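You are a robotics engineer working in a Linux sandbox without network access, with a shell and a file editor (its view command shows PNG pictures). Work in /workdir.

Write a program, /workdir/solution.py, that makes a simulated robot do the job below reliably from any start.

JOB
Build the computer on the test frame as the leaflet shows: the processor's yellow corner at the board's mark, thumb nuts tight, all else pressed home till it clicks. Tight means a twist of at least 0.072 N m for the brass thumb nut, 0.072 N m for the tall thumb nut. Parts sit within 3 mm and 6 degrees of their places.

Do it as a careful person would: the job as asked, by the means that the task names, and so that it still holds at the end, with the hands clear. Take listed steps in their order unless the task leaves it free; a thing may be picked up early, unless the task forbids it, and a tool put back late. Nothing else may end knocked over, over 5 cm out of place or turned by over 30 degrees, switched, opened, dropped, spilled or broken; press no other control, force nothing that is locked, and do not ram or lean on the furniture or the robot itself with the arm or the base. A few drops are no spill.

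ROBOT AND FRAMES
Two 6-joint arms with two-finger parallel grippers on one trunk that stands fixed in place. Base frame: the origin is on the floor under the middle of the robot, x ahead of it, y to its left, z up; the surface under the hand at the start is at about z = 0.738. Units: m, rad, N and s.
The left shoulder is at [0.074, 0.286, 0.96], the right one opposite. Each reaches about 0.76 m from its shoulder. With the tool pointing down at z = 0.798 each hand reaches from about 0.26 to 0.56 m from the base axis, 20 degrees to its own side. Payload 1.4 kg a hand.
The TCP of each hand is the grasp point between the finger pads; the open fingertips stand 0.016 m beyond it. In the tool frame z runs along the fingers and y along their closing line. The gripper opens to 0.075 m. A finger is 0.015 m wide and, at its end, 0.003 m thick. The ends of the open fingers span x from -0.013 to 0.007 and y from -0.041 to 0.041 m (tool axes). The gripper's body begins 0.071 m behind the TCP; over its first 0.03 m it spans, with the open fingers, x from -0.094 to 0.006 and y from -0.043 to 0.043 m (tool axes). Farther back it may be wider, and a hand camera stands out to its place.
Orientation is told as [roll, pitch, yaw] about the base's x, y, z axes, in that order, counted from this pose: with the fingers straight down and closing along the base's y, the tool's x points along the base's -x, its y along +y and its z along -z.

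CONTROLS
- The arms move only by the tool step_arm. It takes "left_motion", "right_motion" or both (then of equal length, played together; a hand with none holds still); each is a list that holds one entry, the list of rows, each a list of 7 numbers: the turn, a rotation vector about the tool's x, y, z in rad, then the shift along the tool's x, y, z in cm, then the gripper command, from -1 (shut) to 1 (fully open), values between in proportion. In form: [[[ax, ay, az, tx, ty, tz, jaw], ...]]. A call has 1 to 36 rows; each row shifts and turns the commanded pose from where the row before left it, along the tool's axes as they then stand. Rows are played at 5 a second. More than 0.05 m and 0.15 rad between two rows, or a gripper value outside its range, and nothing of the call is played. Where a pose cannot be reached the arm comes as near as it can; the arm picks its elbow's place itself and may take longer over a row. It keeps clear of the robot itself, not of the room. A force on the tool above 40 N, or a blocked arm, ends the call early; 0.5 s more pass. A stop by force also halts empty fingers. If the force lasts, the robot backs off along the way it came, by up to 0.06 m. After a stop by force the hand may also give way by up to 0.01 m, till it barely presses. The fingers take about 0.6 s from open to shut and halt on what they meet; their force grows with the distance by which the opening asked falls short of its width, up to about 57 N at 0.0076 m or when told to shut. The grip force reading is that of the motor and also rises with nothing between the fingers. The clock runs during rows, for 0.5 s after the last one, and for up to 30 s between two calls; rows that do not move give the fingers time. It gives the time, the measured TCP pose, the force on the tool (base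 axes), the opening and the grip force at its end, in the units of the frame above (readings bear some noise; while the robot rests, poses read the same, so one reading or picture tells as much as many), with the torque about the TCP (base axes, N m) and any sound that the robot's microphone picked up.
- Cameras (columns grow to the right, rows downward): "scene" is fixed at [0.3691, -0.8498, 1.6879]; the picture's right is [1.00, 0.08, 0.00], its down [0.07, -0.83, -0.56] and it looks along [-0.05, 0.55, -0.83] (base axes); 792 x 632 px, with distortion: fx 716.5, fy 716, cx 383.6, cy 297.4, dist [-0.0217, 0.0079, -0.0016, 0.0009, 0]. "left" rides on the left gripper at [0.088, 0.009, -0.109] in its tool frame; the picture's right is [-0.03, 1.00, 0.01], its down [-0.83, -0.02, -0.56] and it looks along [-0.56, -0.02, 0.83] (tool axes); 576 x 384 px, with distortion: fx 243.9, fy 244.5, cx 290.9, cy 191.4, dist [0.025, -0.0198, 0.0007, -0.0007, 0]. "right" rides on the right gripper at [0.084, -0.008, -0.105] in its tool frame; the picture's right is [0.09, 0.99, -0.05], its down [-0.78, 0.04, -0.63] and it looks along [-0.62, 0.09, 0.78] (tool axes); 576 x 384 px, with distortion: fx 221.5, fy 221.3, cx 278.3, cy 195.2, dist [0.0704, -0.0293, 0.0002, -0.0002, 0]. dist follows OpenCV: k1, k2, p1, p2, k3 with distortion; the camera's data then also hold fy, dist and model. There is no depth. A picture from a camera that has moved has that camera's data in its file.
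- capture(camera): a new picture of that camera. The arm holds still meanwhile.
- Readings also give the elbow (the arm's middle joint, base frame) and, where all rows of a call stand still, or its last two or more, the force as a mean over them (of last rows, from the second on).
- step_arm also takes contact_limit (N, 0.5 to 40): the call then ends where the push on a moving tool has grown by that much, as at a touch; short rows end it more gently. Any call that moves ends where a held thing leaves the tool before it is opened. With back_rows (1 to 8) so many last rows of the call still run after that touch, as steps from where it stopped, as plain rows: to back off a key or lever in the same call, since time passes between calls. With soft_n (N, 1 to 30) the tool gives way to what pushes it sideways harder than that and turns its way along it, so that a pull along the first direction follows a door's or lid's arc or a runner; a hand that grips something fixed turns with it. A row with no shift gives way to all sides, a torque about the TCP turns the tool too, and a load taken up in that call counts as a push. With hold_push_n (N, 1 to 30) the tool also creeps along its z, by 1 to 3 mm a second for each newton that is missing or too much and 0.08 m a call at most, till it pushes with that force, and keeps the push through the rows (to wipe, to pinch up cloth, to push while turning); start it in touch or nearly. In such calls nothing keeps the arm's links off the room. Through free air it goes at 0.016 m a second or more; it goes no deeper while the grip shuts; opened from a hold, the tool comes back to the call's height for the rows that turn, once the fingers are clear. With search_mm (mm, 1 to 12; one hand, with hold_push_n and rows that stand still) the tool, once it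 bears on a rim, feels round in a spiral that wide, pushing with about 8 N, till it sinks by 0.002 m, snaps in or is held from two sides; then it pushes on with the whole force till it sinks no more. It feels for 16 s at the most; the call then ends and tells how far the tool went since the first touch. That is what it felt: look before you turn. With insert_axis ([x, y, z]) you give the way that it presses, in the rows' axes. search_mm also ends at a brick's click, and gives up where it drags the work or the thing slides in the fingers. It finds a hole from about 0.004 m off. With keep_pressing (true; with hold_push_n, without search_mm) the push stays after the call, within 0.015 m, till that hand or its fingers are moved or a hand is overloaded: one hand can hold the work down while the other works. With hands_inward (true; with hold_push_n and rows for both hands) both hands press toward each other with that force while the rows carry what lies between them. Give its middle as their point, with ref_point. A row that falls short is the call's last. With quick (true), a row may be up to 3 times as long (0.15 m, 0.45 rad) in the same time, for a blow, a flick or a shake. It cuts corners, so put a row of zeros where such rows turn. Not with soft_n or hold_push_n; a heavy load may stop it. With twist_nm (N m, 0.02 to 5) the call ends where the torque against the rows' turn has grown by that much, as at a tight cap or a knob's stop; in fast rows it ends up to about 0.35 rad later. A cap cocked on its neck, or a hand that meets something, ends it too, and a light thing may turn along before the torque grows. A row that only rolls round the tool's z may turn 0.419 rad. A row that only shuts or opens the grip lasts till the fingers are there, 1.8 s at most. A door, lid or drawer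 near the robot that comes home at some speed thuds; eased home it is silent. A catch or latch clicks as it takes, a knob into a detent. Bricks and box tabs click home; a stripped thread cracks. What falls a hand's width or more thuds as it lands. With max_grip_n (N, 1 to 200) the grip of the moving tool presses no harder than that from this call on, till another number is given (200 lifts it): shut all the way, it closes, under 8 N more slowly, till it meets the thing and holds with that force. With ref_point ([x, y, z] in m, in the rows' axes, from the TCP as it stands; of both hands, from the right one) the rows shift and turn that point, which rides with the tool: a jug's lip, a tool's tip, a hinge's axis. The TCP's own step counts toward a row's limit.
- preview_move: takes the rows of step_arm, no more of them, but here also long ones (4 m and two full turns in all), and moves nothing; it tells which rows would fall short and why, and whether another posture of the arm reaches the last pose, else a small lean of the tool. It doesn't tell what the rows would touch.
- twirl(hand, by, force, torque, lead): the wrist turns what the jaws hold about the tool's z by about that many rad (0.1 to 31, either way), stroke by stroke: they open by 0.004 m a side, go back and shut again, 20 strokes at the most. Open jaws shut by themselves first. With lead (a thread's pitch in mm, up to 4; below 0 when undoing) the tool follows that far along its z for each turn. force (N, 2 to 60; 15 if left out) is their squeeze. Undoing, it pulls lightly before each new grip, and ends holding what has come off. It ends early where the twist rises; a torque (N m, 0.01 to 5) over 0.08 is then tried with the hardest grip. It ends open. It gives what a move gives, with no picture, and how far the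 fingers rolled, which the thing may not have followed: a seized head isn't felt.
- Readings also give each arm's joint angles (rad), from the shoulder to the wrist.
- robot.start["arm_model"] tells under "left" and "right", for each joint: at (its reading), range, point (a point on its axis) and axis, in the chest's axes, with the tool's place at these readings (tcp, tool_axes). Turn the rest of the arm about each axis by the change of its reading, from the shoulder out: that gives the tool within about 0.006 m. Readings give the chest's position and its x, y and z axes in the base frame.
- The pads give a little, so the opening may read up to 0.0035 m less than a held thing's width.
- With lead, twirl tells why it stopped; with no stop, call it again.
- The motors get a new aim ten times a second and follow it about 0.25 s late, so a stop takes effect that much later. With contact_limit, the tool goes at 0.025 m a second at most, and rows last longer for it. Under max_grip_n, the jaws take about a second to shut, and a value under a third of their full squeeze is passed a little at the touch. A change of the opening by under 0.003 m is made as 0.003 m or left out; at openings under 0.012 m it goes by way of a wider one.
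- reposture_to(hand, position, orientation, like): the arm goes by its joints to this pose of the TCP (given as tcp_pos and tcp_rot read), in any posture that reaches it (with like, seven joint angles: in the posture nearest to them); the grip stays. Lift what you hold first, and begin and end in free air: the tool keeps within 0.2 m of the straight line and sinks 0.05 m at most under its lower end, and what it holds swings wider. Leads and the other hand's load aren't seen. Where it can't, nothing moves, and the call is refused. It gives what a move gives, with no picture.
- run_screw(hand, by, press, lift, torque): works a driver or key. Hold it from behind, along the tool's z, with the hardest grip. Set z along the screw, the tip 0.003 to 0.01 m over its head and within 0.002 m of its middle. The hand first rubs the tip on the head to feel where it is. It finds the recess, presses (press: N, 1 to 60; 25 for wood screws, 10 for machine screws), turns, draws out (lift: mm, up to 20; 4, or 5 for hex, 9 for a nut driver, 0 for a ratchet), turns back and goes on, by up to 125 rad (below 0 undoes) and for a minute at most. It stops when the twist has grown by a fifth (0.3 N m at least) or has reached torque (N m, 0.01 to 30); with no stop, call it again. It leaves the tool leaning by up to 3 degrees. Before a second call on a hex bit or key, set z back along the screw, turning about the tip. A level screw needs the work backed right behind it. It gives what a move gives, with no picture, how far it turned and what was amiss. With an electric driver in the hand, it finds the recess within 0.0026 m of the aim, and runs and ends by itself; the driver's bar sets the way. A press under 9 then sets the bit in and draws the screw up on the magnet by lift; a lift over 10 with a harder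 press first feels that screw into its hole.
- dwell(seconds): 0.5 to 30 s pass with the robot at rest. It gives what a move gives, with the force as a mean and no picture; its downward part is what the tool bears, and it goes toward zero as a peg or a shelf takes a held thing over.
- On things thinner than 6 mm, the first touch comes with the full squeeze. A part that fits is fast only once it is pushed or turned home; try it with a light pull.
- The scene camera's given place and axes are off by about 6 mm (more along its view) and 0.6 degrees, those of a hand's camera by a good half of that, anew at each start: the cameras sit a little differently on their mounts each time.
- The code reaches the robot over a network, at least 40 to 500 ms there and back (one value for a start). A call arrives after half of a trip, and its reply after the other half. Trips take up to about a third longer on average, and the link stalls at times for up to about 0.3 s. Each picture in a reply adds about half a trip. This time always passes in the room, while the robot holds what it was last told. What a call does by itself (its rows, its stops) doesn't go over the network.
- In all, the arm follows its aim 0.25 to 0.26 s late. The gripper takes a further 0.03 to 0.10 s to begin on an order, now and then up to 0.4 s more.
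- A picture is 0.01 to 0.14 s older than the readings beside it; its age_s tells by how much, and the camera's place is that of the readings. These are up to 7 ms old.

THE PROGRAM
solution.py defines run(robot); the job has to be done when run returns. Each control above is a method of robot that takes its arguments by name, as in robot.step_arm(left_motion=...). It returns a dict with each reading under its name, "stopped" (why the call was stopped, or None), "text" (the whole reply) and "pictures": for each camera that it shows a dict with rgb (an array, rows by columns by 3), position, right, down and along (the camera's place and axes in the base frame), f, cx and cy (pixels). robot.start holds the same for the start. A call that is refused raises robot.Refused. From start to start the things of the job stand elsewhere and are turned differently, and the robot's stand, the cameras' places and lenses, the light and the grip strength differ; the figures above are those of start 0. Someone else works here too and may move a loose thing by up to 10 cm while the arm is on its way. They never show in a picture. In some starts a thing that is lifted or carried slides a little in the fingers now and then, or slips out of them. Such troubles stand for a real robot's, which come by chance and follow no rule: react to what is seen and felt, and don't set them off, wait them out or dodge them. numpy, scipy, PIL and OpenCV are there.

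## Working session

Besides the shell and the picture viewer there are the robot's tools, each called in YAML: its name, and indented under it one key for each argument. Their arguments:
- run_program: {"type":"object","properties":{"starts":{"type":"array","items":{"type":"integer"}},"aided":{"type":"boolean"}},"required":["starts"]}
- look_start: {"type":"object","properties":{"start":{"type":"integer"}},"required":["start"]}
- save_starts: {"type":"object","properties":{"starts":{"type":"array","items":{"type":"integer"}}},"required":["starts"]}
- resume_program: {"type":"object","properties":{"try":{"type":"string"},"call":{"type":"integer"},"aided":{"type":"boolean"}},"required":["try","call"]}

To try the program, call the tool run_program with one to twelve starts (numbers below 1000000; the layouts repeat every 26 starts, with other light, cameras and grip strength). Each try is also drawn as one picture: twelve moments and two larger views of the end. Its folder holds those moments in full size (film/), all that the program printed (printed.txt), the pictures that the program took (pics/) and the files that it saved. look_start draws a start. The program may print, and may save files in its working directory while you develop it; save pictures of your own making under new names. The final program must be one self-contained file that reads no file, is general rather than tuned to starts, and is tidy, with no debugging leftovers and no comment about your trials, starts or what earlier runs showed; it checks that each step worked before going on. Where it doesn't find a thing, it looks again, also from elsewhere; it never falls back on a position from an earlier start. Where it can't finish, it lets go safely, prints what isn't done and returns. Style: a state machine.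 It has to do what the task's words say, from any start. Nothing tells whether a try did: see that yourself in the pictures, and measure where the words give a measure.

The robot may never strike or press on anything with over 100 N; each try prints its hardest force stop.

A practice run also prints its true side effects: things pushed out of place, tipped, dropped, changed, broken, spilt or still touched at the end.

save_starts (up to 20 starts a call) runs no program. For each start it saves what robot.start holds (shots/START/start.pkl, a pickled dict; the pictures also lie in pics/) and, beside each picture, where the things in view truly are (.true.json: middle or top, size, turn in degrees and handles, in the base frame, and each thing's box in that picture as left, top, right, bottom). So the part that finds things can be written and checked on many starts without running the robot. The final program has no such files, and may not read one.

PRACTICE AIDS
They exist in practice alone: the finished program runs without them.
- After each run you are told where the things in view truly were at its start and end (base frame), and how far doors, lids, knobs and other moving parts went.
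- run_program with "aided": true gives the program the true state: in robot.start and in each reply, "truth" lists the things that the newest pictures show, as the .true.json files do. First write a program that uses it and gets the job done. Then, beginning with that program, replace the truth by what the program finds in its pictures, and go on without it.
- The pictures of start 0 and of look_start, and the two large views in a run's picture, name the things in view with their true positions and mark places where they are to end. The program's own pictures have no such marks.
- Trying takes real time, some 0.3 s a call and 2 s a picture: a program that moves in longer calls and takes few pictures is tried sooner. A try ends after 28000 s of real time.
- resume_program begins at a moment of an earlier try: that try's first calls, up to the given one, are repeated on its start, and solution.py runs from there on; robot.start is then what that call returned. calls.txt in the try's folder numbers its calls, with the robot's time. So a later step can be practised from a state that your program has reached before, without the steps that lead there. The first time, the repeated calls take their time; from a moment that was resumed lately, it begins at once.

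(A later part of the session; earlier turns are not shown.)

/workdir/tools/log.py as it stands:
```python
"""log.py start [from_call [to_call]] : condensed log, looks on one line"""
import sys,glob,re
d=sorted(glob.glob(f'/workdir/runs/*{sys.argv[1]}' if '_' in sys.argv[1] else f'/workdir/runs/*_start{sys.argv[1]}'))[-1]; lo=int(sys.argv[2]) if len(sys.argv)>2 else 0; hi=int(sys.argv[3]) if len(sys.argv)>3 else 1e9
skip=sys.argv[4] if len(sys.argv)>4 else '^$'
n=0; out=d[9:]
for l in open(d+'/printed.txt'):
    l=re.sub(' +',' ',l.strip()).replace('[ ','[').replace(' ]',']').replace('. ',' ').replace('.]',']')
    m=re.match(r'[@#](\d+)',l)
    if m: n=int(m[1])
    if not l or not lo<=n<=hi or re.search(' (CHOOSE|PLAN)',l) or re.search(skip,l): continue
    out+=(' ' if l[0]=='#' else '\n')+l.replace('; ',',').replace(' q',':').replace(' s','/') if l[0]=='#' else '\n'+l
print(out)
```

```bash
cd /workdir && python3 tools/log.py 347 2228 2273 | cut -c1-260 | tail -14; grep -E "^22(6[0-9]|7[0-3]) " runs/060_start347/moves.txt | cut -c1-110; cat src/i_motion.py; sed -n '1,63p' src/e_kinematics.py
```

```text
@2239 t3664 real5680 TAKE network card 10.5 L-70[4,26,22]=R-30[0,-5,36]= #2242 l mainb:52/1,netwo:79/10 #2244 l netwo:77/4 #2246 l netwo:71/4 #2249 l netwo:71/1 #2251 l netwo:71/1
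held [-0.2 0.1 0.1] c7115
@2251 t3686 real5693 HAND_OVER network card #2253 l netwo:66/1 #2255 r netwo:79/3 #2257 r netwo:75/2 #2260 r netwo:76/2 #2262 r netwo:74/0 #2267 r netwo:69/5 #2268 l netwo:68/4
@2268 t3712 real5716 INSERT network card
insert: no clear way for the left hand
@2269 t3714 real5717 RECOVER network card
!! 2271 ['left hand out of reach, approached as far as the arm can: row 1 (row 1: the arm would meet the other arm; short by 0.007 m and 0.0 rad)']
recover: the left arm was stopped: out of reach
@2271 t3716 real5718 RECOVER network card
!! 2273 ['left hand out of reach, approached as far as the arm can: row 1 (row 1: the arm would meet the other arm; short by 0.007 m and 0.0 rad)']
recover: the left arm was stopped: out of reach
@2273 t3718 real5720 RECOVER network card
!! 2275 ['left hand out of reach, approached as far as the arm can: row 1 (row 1: the arm would meet the other arm; short by 0.007 m and 0.0 rad)']
recover: the left arm was stopped: out of reach
2261 r q 358 236 188 -580 335 -1722 | lag 7 10 7 -5 -13 -12 | bias 2 -3 -2 0 -2 -1 | op 20.5 F -1.0 -1.0 0.4
2263 r q 357 236 187 -578 337 -1721 | lag 4 -2 -1 0 -4 -4 | bias 2 -3 -2 1 -2 -2 | op 20.5 F -0.4 -0.5 -0.4
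2264 r q 357 236 187 -578 337 -1723 | lag 4 -2 -2 -1 -4 -2 | bias 2 -3 -2 1 -2 -2 | op 7.0 F 0.3 -0.9 0.0
2265 l q -1275 875 -146 -1147 1284 -1813 | lag -6 15 -15 10 15 0 | bias 0 -2 -5 7 4 4 | op 29.5 F -0.3 -0.9 -0
2266 l q -1420 935 -377 -526 1319 -1351 | lag -3 14 -14 4 9 7 | bias 0 -2 -5 7 4 4 | op 29.5 F 3.2 10.2 0.6
2269 l q -1420 934 -378 -523 1318 -1349 | lag -3 14 -12 2 9 5 | bias 1 -2 -6 5 3 3 | op 29.5 F -0.3 -1.6 0.5
2270 l q -1420 935 -378 -523 1319 -1349 | lag 0 0 2 -2 0 -2 | bias 1 -2 -6 5 3 3 | op 29.5 F -0.3 -0.8 0.6
2271 l q -1421 935 -380 -509 1319 -1342 | lag -104 136 -285 468 -23 346 | bias 1 -2 -6 5 3 3 | op 29.5 F 1.7 5
2272 l q -1421 935 -380 -510 1319 -1342 | lag 0 0 0 0 0 0 | bias 1 -2 -6 5 3 3 | op 29.5 F 2.3 4.6 -0.1
2273 l q -1421 935 -380 -510 1319 -1342 | lag -48 37 -168 294 -10 165 | bias 1 -2 -6 5 3 3 | op 29.5 F 1.9 5.3


# ---------------------------------------------------------------------------------------------
# Keeping clear of things, travelling, and choosing from where to look
# ---------------------------------------------------------------------------------------------

TRUNK_BLOCKS = np.array([[(-0.1, -0.455, 0.795), (0.186, 0.455, 0.854)], [(-0.1, -0.08, 0.77), (0.18, 0.08, 1.3)],
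                         *[(place - (0.06, 0.06, 0.1), place + (0.06, 0.06, 0.04)) for place in SHOULDER.values()]])
FINGER_ROWS = [(14.7, -5.8, 5.3, 1.3, 1.3), (11, -7.5, 5.3, 1.5, 1.5), (5, -10.6, 5.2, 1.9, 1.9), (-1, -15.3, 5, 2.4, 2.4),
               (-8, -20.6, 4.4, 3.3, 3), (-16, -28.5, 3.8, 4.6, 3.8), (-26, -41, 2, 7.8, 5.7), (-39, -57, 0, 12, 8)]
HAND_BLOCKS = np.array([[[-50, -42, -43], [8, 42, 16]], [[-98, -48, -210], [8, 48, -43]], [[8, -25, -140], [110, 25, -92]]]) * MM


def hand_balls(arm, opening):
    """Middles and radii of balls that cover a hand, in the tool's axes."""
    balls = [(x, side * (opening / MM / 2 + y), z, radius) for z, x0, x1, y, radius in FINGER_ROWS
             for x in np.linspace(x0, x1, 5) for side in (-1, 1)]
    balls += [(x, y, z, 15) for x in (-84, -58, -33, -8) for y in (-32, 0, 32) for z in (-60, -88) if y or z < -70]
    balls += [(-44, 0, z, 40) for z in (-120, -155, -190)]
    camera = arm.mount.T[:3, 3] / MM + (6, 0, -8)
    balls += [(*camera, 20), (*(camera - (30, 0, 5)), 12), (*(camera - (60, 0, 10)), 12)]
    return np.array(balls) * MM


def part_balls(shape):
    """Points all over the underside and the top of a part's bounding box."""
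    counts = np.ceil((shape.high - shape.low) / 0.02).astype(int) + 1
    axes = [np.linspace(*span) for span in zip(shape.low, shape.high, counts)]
    return np.array([(*point, 0) for point in itertools.product(*axes)])


class Clutter:
    """The table, what else its chart shows, and sets of blocks, each set with its pose."""

    def __init__(self, level, groups, chart=None):
        self.level, self.groups, self.chart = level, groups, chart

    @classmethod
    def around(cls, world, arm=None, but=()):
        """All that is in the way of an arm; given none, the other hand is left out."""
        groups = [(np.eye(4), TRUNK_BLOCKS)]
        groups += [(thing.T, thing.shape.blocks) for thing in world.known(but) if thing.parent is not arm]
        if arm:
            other = world.other(arm)
            forearm = other.footing().T @ link_poses(other.hand, other.q)[2]
            groups += [(other.T, HAND_BLOCKS + [[-0.02], [0.02]]), (forearm, np.array([[[-0.07, -0.08, -0.05], [0.32, 0.08, 0.13]]]))]
        return cls(world.level, groups, world.chart)

    def gap(self, poses, balls, enough=0.03):
        """For each pose, the least distance of balls that ride on it from the clutter."""
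        middles = apply(poses, balls[:, :3])
        radii = np.broadcast_to(balls[:, 3], middles.shape[:-1])
        gaps = np.minimum(middles[..., 2] - self.level - radii, enough)
        if self.chart:
            gaps = np.minimum(gaps, self.chart.to_strange[self.chart.cells(middles)] - radii)
        for T, blocks in self.groups:
            local = (middles - T[:3, 3]) @ T[:3, :3]
            near = np.maximum(blocks[:, 0].min(0) - local, local - blocks[:, 1].max(0)).max(-1) - radii < gaps
            points, least = local[near], np.inf
            for low, high in blocks if len(points) else ():
                outside = np.maximum(low - points, points - high)
                least = np.minimum(least, norm(np.maximum(outside, 0)) + np.minimum(outside.max(-1), 0))
            gaps[near] = np.minimum(gaps[near], least - radii[near])
        return gaps.min(-1)


def load_balls(world, arm):
    balls, held = hand_balls(arm, arm.opening), world.held_by(arm)
    if held:
        points = part_balls(held.shape)
        balls = np.vstack([balls, np.c_[apply(held.pose.T, points[:, :3]), points[:, 3]]])
    return balls


def inward(arm, T):
    return unit((SHOULDER[arm.hand] - T[..., :3, 3]) * (1, 1, 0))


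def remoteness(T):
    """How far pose(s) lie from the nearer shoulder, seen from above."""
    return np.min([norm(T[..., :2, 3] - place[:2]) for place in SHOULDER.values()], 0)


def lifted(arm, T, height):
    """T raised to a height, and drawn toward the shoulder as far as the arm's reach makes necessary."""
    rise = max(height - T[2, 3], 0)
    for share, back in itertools.product((1, 0.6, 0.3), (0, 0.02, 0.04, 0.07, -0.03)):
        above = shift(share * rise * UP + back * inward(arm, T)) @ T
        if abs(back) <= 0.6 * share * rise and arm.room(above) > 0.015:
            return above
    return arm.nearest(raised(T, rise))


def travel(world, arm, goal):
    """Take the hand to a pose by the lowest way that is clear. An idle hand's command creeps, and is renewed first."""
    if world.other(arm).calls > arm.synced + 40:
        arm.synced = world.other(arm).calls
        arm.resync()
    clutter, balls, start = Clutter.around(world, arm), load_balls(world, arm), arm.T
    ends = clutter.gap(np.array([start, goal]), balls)
    best, best_spare, best_gap, bulge = None, -np.inf, -np.inf, np.clip(2 - abs(np.linspace(-2, 2, 25)), 0, 1)[:, None]
    for tuck, height in itertools.product((0, 0.07, -0.07, 0.14), world.level + np.array([0, 0.1, 0.14, 0.19, 0.25, 0.32])):
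        up, over = lifted(arm, start, height), lifted(arm, goal, height)
        across = arm.pose_at(np.linspace(arm.angles(up), arm.angles(over), 25))
        across = arm.nearest(shift(tuck * bulge * inward(arm, across)) @ across)
        length = norm(np.diff(apply(across, balls[:, :3]), axis=0)).sum(0).max()
        gap = clutter.gap(across, balls).min()
        spare = gap - min(0.025, ends.min() - 0.004 + 0.1 * length)
        if spare > best_spare + 0.001:
            best, best_spare, best_gap = [up, *across[3:-1:3], over] if tuck else [up, over], spare, gap
        if spare >= 0:
            break
    if best_gap < min(0.003, ends.min() - 0.012):
        raise Setback(f"no clear way for the {arm.hand} hand")
    *way, over = best
    eased = arm.pose_at(arm.angles(over) + np.clip(arm.angles(way[-1]) - arm.angles(over), -0.03, 0.03))
    arm.follow([*straight(start, way[0], 0.025), *way, eased, *straight(over, goal, 0.025), goal])


def park(world, arm):
    """Take a hand out of the way, to its own side."""
    outward = np.sign(SHOULDER[arm.hand][1])
    rest = shift(SHOULDER[arm.hand]) @ turn(2, outward) @ shift((0.22, 0, 0.03)) @ DOWN
    if norm(arm.T[:3, 3] - rest[:3, 3]) > 0.03:
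        travel(world, arm, rest)


def make_way(world, arm, goal):
    """Park the other hand if it is anywhere near this one's way to a pose."""
    other = world.other(arm)
    way = arm.pose_at(np.linspace(arm.angles(arm.T), arm.angles(goal), 8))[:, :2, 3]
    reaching = np.linspace(SHOULDER[other.hand], other.T[:3, 3], 8)[:, :2]
    if norm(way[:, None] - reaching).min() < 0.27:
        park(world, other)


def go(world, arm, goal):
    make_way(world, arm, goal)
    travel(world, arm, goal)


def hidden(world, thing, eyes):
    """For each of some places, the share of a thing's corners that other things or the hand that holds it hide."""
    bodies = [(one.shape, one.T) for one in world.known([thing]) if norm(one.middle - thing.middle) < 0.1 + one.shape.radius]
    bodies.append((SHOULDER_BAR, np.eye(4)))
    if isinstance(thing.parent, Arm):
        bodies.append((Shape(finger_solids(thing.parent.opening) + palm_solids(thing.parent.opening)), thing.parent.T))
    corners = apply(raised(thing.T, 0.002), np.array(list(itertools.product(*zip(thing.shape.low, thing.shape.high)))))
    return np.array([np.mean(np.max([shape.cast(apply(inverse(T), eye[None])[0], (corners - eye) @ T[:3, :3])[0]
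                                     for shape, T in bodies], 0) > 1.02) for eye in eyes])


def vantage(world, arm, point, distance, preference, thing=None):
    """The cost of the best pose from which a hand's camera has a point, or a thing there, in view; and that pose.

    preference gives the cost of each direction of view."""
    leans = turn(1, -np.arange(-30, 61, 15) * DEG)[:, None] @ turn(0, np.array([0, -0.4, 0.4]))
    hands = (yaws(24)[:, None] @ leans.reshape(-1, 4, 4) @ DOWN).reshape(-1, 4, 4)
    cameras = hands @ arm.mount.T
    directions = cameras[:, :3, :3] @ unit(np.array([0, -0.33, 1]))
    stretches = np.array([1, 1.2, 1.45, 1.75, 2.1])[:, None]
    poses = shift(point - cameras[:, :3, 3] - distance * stretches[..., None] * directions) @ hands
    angles = arm.angles(poses)
    way = abs(angles - arm.q) @ np.array([0.3, 0.1, 0.1, 0.1, 0.3, 0.1]) + sum(3 * np.exp(-3 * norm(angles - q) ** 2) for q in arm.balked)
    costs = np.where(arm.room(poses) > 0.1, preference(directions) + 2 * (stretches - 1) + way, np.inf).ravel()
    poses, order = poses.reshape(-1, 4, 4), np.argsort(costs)[:np.isfinite(costs).sum()]
    clutter, balls = Clutter.around(world, arm if thing and thing.parent is world.other(arm) else None), load_balls(world, arm)
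    clear = (k for batch in np.array_split(order, len(order) // 50 + 1) for k in batch[clutter.gap(poses[batch], balls) > 0.022])
    clear = list(itertools.islice(clear, 150 if thing else 1))
    if not clear:
        return np.inf, None
    costs = costs[clear] + (4 * hidden(world, thing, (poses[clear] @ arm.mount.T)[:, :3, 3]) if thing else 0)
    return costs.min(), poses[clear[costs.argmin()]]


# ---------------------------------------------------------------------------------------------
# Arm kinematics
# ---------------------------------------------------------------------------------------------

SHOULDER = {"left": np.array([0.06, 0.3, 0.96]), "right": np.array([0.06, -0.3, 0.96])}
LINKS = [(0, 0, 0), (0.02, 0, 0), (0, 0, 0.264), (0.245, 0, 0.06), (0, 0, -0.074), (0, 0, 0)]
AXES = [2, 1, 1, 1, 0, 2]
DOWN = turn(1, np.pi)
WRIST_TO_TOOL = shift((-0.044, 0, -0.1663)) @ DOWN
LOWEST = np.array([-2.58, -1.536, -1.536, -3.107, -1.536, -2.059])
HIGHEST = np.array([2.58, 2.059, 1.483, -0.035, 1.536, 2.059])
STIFFNESS = np.array([80.0, 80.0, 80.0, 10.0, 10.0, 10.0])
LINK_MASSES = [(1, 1.47, (0, 0, 0.13)), (2, 0.98, (0.12, 0, 0.055)), (3, 0.47, (0, 0, -0.05)),
               (4, 0.4, (0, 0, 0)), (5, 0.75, (0, 0, -0.07))]


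def link_poses(hand, q):
    """Poses of the six links and of the tool."""
    poses = [shift(SHOULDER[hand])]
    for k in range(6):
        poses.append(poses[-1] @ shift(LINKS[k]) @ turn(AXES[k], q[..., k]))
    return poses[1:] + [poses[-1] @ WRIST_TO_TOOL]


def tool_pose(hand, q):
    return link_poses(hand, q)[-1]


def joints_for(hand, T):
    """Joint angles for tool pose(s), and the room (rad) left to the nearest limit."""
    wrist = T @ inverse(WRIST_TO_TOOL)
    x, y, z = np.moveaxis(wrist[..., :3, 3] - SHOULDER[hand], -1, 0)
    swing = np.arctan2(y, x)
    M = turn(2, -swing) @ wrist
    pitch = np.arctan2(M[..., 0, 2], M[..., 2, 2])
    out, up = np.hypot(x, y) - 0.02 + 0.074 * np.sin(pitch), z + 0.074 * np.cos(pitch)
    upper, fore = 0.264, np.hypot(0.245, 0.06)
    cosine = (out ** 2 + up ** 2 - upper ** 2 - fore ** 2) / (2 * upper * fore)
    bend = np.arccos(np.clip(cosine, -1, 1))
    lift = np.arctan2(out, up) - np.arctan2(fore * np.sin(bend), upper + fore * np.cos(bend))
    elbow = bend - np.arctan2(0.245, 0.06)
    q = np.stack([swing, lift, elbow, pitch - lift - elbow, np.arcsin(np.clip(-M[..., 1, 2], -1, 1)),
                  np.arctan2(M[..., 1, 0], M[..., 1, 1])], -1)
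    return q, np.minimum(np.minimum(q - LOWEST, HIGHEST - q).min(-1), 0.65 * (0.989 - cosine))


def jacobian(hand, q):
    """Twist of the tool, in its own axes, for a turn of each joint."""
    poses = link_poses(hand, q)
    return np.stack([adjoint(inverse(poses[6]) @ poses[k])[:, AXES[k]] for k in range(6)], 1)


def gravity_torques(hand, q):
    poses = link_poses(hand, q)
    torques = np.zeros(6)
    for link, mass, middle in LINK_MASSES:
        place = poses[link][:3] @ (*middle, 1)
        for k in range(1, link + 1):
            lever, axis = place - poses[k][:3, 3], poses[k][:3, AXES[k]]
            torques[k] += 9.81 * mass * (lever[0] * axis[1] - lever[1] * axis[0])
    return torques
```

```bash
cd /workdir && wc -l src/* && cat src/m_machine.py
```

```text
   106 src/a_geometry.py
   133 src/b_solids.py
   234 src/c_parts.py
   358 src/d_vision.py
     9 src/doc.txt
    63 src/e_kinematics.py
   118 src/f_estimate.py
   240 src/g_arm.py
   198 src/h_world.py
   173 src/i_motion.py
   315 src/j_transfer.py
   177 src/k_finding.py
   614 src/l_handling.py
   339 src/m_machine.py
  3077 total


# ---------------------------------------------------------------------------------------------
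# The job, as a state machine
# ---------------------------------------------------------------------------------------------

# The leaflet's steps: the part, what it goes on, and where (mm at full size).
STEPS = [(BOARD, FRAME, (0, 0, 25.2)),
         *[(BRASS_NUT, FRAME, (x, y, 26.8)) for x, y in STUDS],
         (PROCESSOR, BOARD, (-5, 12, 4.5)),
         (STORAGE, BOARD, (68.5, 16, 1.8)),
         (SINK, BOARD, (-5, 12, 8.9)),
         *[(TALL_NUT, BOARD, (x, y, 15.4)) for x, y in POSTS],
         (FAN, SINK, (0, 0, 30.3)),
         (GUARD, FAN, (0, 0, 9.6)),
         (MEMORY, BOARD, (0, -36, 2.6)),
         (MEMORY, BOARD, (0, -60, 2.6)),
         (STICK, BOARD, (0, -78, 2.5)),
         (CARD, BOARD, (-73, 2, 1.8))]

# Hand poses for the first look round: bearing outward from the shoulder, distance, lean, side tilt and roll.
SURVEY = [(80, 0.24, -10, 0, 20), (55, 0.24, -10, 0, 0), (38, 0.40, 8, 0, -20), (20, 0.28, -8, 0, -100), (15, 0.32, -8, -12, -30),
          (15, 0.25, 12, 0, 0), (10, 0.40, 12, 10, 20), (15, 0.41, 12, 0, 100), (-20, 0.28, -8, 0, 100), (-20, 0.25, -10, 12, 25),
          (-15, 0.32, 12, 0, -100), (-15, 0.41, 0, 0, -100), (-15, 0.40, 10, -10, -20), (-42, 0.40, 8, 0, 15), (-45, 0.33, -5, 0, 0)]
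PATIENCE = 12  # setbacks in one step, after which the job is given up


def look_over_table(world, swerve):
    """Pictures of the whole table. swerve (degrees) varies the places from which they are taken."""
    views = []
    for arm in world.arms:
        park(world, world.other(arm))
        arm.jaws, outward = 0.06, np.sign(SHOULDER[arm.hand][1])
        for bearing, distance, lean, side, roll in SURVEY:
            T = (shift(SHOULDER[arm.hand]) @ turn(2, outward * (bearing + swerve / 3) * DEG) @ shift((distance, 0, -0.01))
                 @ turn(1, -lean * DEG) @ turn(0, side * DEG) @ turn(2, np.clip(roll + swerve, -100, 100) * DEG) @ DOWN)
            if Clutter.around(world, arm).gap(T, load_balls(world, arm)) > 0.02:
                travel(world, arm, T)
                views.append(world.look(arm))
    return views


class State(enum.Enum):
    SURVEY = "survey"
    CHOOSE = "choose"
    FIND = "find"
    PLAN = "plan"
    SLIDE = "slide"
    DRAG = "drag"
    TAKE = "take"
    SET_DOWN = "set_down"
    HAND_OVER = "hand_over"
    INSERT = "insert"
    CHECK = "check"
    PRESS = "press"
    TIGHTEN = "tighten"
    RECOVER = "recover"
    TIDY = "tidy"
    FINISH = "finish"
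    DONE = "done"


class Builder:
    """Each state is a method that does its work and returns the next state."""

    def __init__(self, robot):
        self.robot, self.world = robot, World(robot, KIT)
        self.seats = [Seat(self.world, *step) for step in STEPS]
        self.tray, self.stick = self.world.of_kind(TRAY, STICK)
        self.seat, self.thing, self.leg, self.arm, self.surveys = self.seats[0], None, None, None, 0

    def step(self, state):
        if self.seat.setbacks > PATIENCE:
            state = State.FINISH
        try:
            return getattr(self, state.value)()
        except Moved as change:
            print(f"{state.value}: {change}")
            self.seat.setbacks += 0.3
            return State.CHOOSE if state is State.SLIDE or self.seat.part else State.PLAN
        except (Setback, self.robot.Refused) as setback:
            print(f"{state.value}: {setback}")
            self.seat.setbacks += 1
            if state in (State.SLIDE, State.TAKE, State.HAND_OVER, State.INSERT):
                self.thing.failures[self.leg.arm.hand, self.leg.grasp] += 1
            if state is State.INSERT and clicked(self.arm):
                self.seat.part = self.thing
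            return State.RECOVER

    def survey(self):
        """Look over the whole table for all that is missing."""
        world, again = self.world, self.surveys > 0
        views = look_over_table(world, 35 * np.sin(2 * self.surveys))
        self.surveys += 1
        for view in views:
            world.see_fingers(view)
        discover(world, views, world.of_kind(FRAME, BOARD, GUARD, CARD, FAN, STORAGE, SINK), again)
        discover(world, views, [self.tray], near=None if again else whereabouts(world, views, MEMORY))
        world.chart = Chart(world, views)
        close = look_round(world, self.tray.middle, 0.19, 3) if self.tray.found and not again else []
        for kind in (MEMORY, STICK):
            discover(world, close or views, world.of_kind(kind), again)
        for kinds in ([PROCESSOR], NUTS):
            discover(world, views, world.of_kind(*kinds), again)
        world.chart = Chart(world, views + close)
        return State.CHOOSE

    def choose(self):
        """Take up the next step, with the handiest part that is free for it. The stick stands so loosely on the
        slotted stand that it is set aside before anything else is pulled out of the stand."""
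        def unhandiness(thing):
            if not thing.found:
                return 10 + (thing.hint is None) - 20 * (thing.kind is MEMORY and thing.hint is not None)
            return -30 if isinstance(thing.parent, Arm) else norm(thing.middle - seat.T[:3, 3] * (thing.kind in NUTS))

        if self.seats[-1].done:
            return State.TIDY
        if self.seat.done:
            first, *later = [seat for seat in self.seats if not seat.done]
            alike = [seat for seat in later if seat.kind is first.kind and seat.kind in NUTS and seat.base.found]
            self.seat = min([first, *alike], key=lambda seat: remoteness(seat.T)) if alike else first
        seat = self.seat
        if not seat.base.found:
            self.thing = seat.marks()[0]
            return State.FIND
        if seat.part:
            self.thing = seat.part
            return State.CHECK
        free = [thing for thing in self.world.of_kind(seat.kind) if all(other.part is not thing for other in self.seats)]
        for thing in free if seat.kind in (MEMORY, STICK) and self.tray.found and not seat.setbacks else ():
            thing.hint = self.tray.T if thing.hint is None else thing.hint
        self.thing = min(free, key=unhandiness)
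        if self.thing.parent is self.stick.parent is self.tray or isinstance(self.stick.parent, Arm):
            self.thing = self.stick
        if self.thing.parent is self.world.table and seat.kind in NUTS:
            self.thing.lose()
        return State.PLAN if self.thing.found else State.FIND

    def find(self):
        """Look closely round the place where a part was last seen, for all that is missing there."""
        world, thing, views = self.world, self.thing, []
        for distance in (0.16, 0.23) if thing.hint is not None else ():
            place = np.r_[apply(thing.hint, thing.shape.middle[None])[0, :2], world.level + 0.015]
            views += look_round(world, place, distance + thing.shape.radius, 2, views)
            lost = [one for one in world.things if not one.parent and one.hint is not None and norm(one.hint[:2, 3] - place[:2]) < 0.12]
            for kind in dict.fromkeys(one.kind for one in lost):
                discover(world, views, [one for one in lost if one.kind is kind], strayed=True)
            if thing.found:
                return State.PLAN if thing.kind in NUTS else State.CHOOSE
        self.seat.setbacks, thing.hint = self.seat.setbacks + 3, None
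        return State.SURVEY

    def plan(self):
        """Choose hands and grasps for the part, or else bring the part, what carries it or its seat within reach."""
        world, thing, tray, work = self.world, self.thing, self.tray, self.seat.marks()[0]
        seat = next(seat for seat in [self.seat, *self.seats] if seat.kind is thing.kind)
        for one in [work, *thing.chain()] if not isinstance(thing.parent, Arm) else ():
            make_sure_of(world, one)
        level_roll(thing)
        seat.way = UPRIGHT
        shunned = [(tray.middle + 0.08 * inward(arm, tray.T), 0.15) for arm in world.arms if seat is not self.seat and tray.found]
        route = Route(world, thing, seat.T, shunned)
        self.leg = route.first_leg()
        if isinstance(thing.parent, Arm):
            if self.leg:
                return self.onward()
            discard(world, thing)
            raise Setback(f"no way leads on with the {thing.kind.name} as it sat in the fingers")
        awkward = not self.leg or thing.kind is MEMORY and route.taking.min() > 2.2
        if awkward and thing.parent is tray and self.can_slide(tray, [(rider, rider.T) for rider in tray.riders()], 4):
            return State.SLIDE
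        if thing.kind in NUTS and remoteness(seat.T) > 0.585 and self.can_slide(work, [(thing, seat.T)]):
            return State.SLIDE
        remote = route.taking.min() > (4.5 + 2 * thing.kind.weight if self.leg else 2.5) and remoteness(thing.T) > 0.56
        if remote and thing.parent is world.table and not (thing.kind.perch and self.leg):
            self.leg = dragging(world, thing) or self.leg
        if self.leg:
            return State.TAKE if self.leg.grasp else State.DRAG
        if any(self.can_slide(work, [(thing, seat.T)], leeway) for leeway in (0.75, 4)):
            return State.SLIDE
        self.seat.setbacks += 3
        raise Setback(f"no way brings the {thing.kind.name} to its seat")

    def can_slide(self, carrier, *aims):
        """Make it the next move to slide a thing, if that helps and can be done."""
        leg = sliding(self.world, carrier, *aims)
        if leg:
            self.thing, self.leg = carrier, leg
        return bool(leg)

    def onward(self):
        if self.leg.station is not None:
            return State.SET_DOWN
        return State.HAND_OVER if self.leg.taker else State.INSERT

    def slide(self):
        slide(self.world, self.thing, self.leg)
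        self.seat.setbacks += 0.5
        return State.CHOOSE

    def drag(self):
        drag(self.world, self.thing, self.leg)
        self.seat.setbacks += 0.5
        return State.FIND

    def take(self):
        take(self.world, self.thing, self.leg)
        return self.onward()

    def set_down(self):
        set_down(self.world, self.thing, self.leg.station)
        self.seat.setbacks += 0.5
        return State.PLAN if self.thing.kind is self.seat.kind else State.CHOOSE

    def hand_over(self):
        hand_over(self.world, self.thing, self.leg)
        self.seat.setbacks += 0.5
        return State.PLAN

    def insert(self):
        world, thing, seat = self.world, self.thing, self.seat
        self.arm, seat.way, seat.presses, seat.wound, seat.tight = self.leg.arm, self.leg.way, 0, 0.0, False
        for arm in world.arms:
            arm.heard = ""
        insert(world, thing, seat)
        seat.part = thing
        let_go(world, thing, seat.base)
        return State.CHECK

    def check(self):
        """A part is home when it has clicked or, if it has no catch, is seen to lie flush. A nut is home on two of
        three signs: it bears the twist, it lies flush, it has been given far more turns than its thread has."""
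        def within(height):
            return sits(self.world, self.thing, seat, self.arm, height)

        seat, kind = self.seat, self.seat.kind
        flush, entered, overwound = 1.1 * MM + 0.15 * kind.mouth, 0.6 * kind.mouth, seat.wound > MOST_TURNS
        if kind.clicks and any(map(clicked, self.world.arms)):
            return self.complete()
        if kind in (PROCESSOR, STORAGE, FAN) and not seat.presses:
            return State.PRESS
        if kind.clicks:
            if seat.presses < 3 and within(entered + 1.5 * MM):
                return State.PRESS
        elif kind in NUTS:
            if seat.tight and overwound or (seat.tight or overwound) and within(flush):
                return self.complete()
            if seat.tight or not overwound and within(entered):
                return State.TIGHTEN
        elif within(flush):
            return self.complete()
        seat.part = None
        raise Setback(f"the {kind.name} does not sit on its seat")

    def complete(self):
        """From now on the part moves with what it sits on; but the frame is located by the board, which hides it."""
        thing, seat = self.thing, self.seat
        tilt = 0.6 if thing.kind in (BOARD, SINK) else 0.25
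        thing.attach(seat.base, seat.placed(), spread((0.05, 0.05, 0.4), (tilt, tilt, 0.3)), seated=True)
        if thing.kind is BOARD:
            thing.attach(self.world.table)
            seat.base.attach(thing, seated=True)
            thing.home = thing.T if seat.base.home is None else seat.base.home @ inverse(seat.base.pose.T)
        seat.done = True
        return State.CHOOSE

    def press(self):
        thing, seat = self.thing, self.seat
        if not thing.kind.handed:
            thing.attach(seat.base, seat.placed() @ shift(0.3 * thing.kind.mouth * UP), spread(2, (1, 1, 1.5)))
        seat.presses += 1
        self.arm = press_home(self.world, thing)
        return State.CHECK

    def tighten(self):
        world, thing, seat = self.world, self.thing, self.seat
        stroke = stroke_for(world, thing, seat)
        if not stroke and self.can_slide(seat.marks()[0], [(thing, seat.T)], 4):
            return State.SLIDE
        if not stroke:
            raise Setback(f"no hand can turn the {thing.kind.name}")
        trace('stroke', stroke[0].hand, stroke[1].lean / DEG, np.ptp(stroke[2]) / DEG)  #DBG
        self.arm = stroke[0]
        seat.tight = tighten(world, thing, seat, *stroke)
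        return State.CHECK

    def recover(self):
        """Get the hands clear, and see what has become of the work and of the part."""
        world, thing, work = self.world, self.thing, self.seat.marks()[0]
        if thing and thing is self.seat.part and isinstance(thing.parent, Arm):
            let_go(world, thing, self.seat.base)
        for arm in sorted(world.arms, key=lambda arm: bool(world.held_by(arm))):
            withdraw(world, arm)
        if not thing:
            return State.SURVEY
        if work.found and not shows(world, work, 0.26):
            work.lose()
        if isinstance(thing.parent, Arm):
            if not (work.found and holding(thing.parent, thing) and reassess(world, thing)):
                discard(world, thing)
        elif thing is not work and thing is not self.seat.part:
            if thing.kind in (TRAY, MEMORY, STICK) and self.tray.found and not shows(world, self.tray, 0.22):
                self.tray.lose()
            if thing.found and thing is not self.tray:
                thing.lose()
            if work.found and not thing.found:
                return State.FIND
        return State.CHOOSE

    def tidy(self):
        """Slide back what has been moved from its place."""
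        for thing in (self.tray, self.seat.marks()[0]):
            if thing.home is not None and not thing.found:
                self.thing = thing
                return State.FIND
            if thing.home is not None and self.can_slide(thing):
                return State.SLIDE
        return State.FINISH

    def finish(self):
        """Lay down whatever is held, take the hands away, and say what is left undone."""
        world = self.world
        for arm in world.arms:
            try:
                withdraw(world, arm)
                if world.held_by(arm):
                    discard(world, world.held_by(arm))
                park(world, arm)
            except (Setback, self.robot.Refused) as setback:
                print(f"finish: {setback}")
        undone = [seat.kind.name for seat in self.seats if not seat.done]
        print("Not fitted: " + ", ".join(undone) if undone else "All parts are fitted.")
        return State.DONE


def run(robot):
    builder, state = Builder(robot), State.SURVEY
    while state is not State.DONE:
        state = builder.step(state)
```

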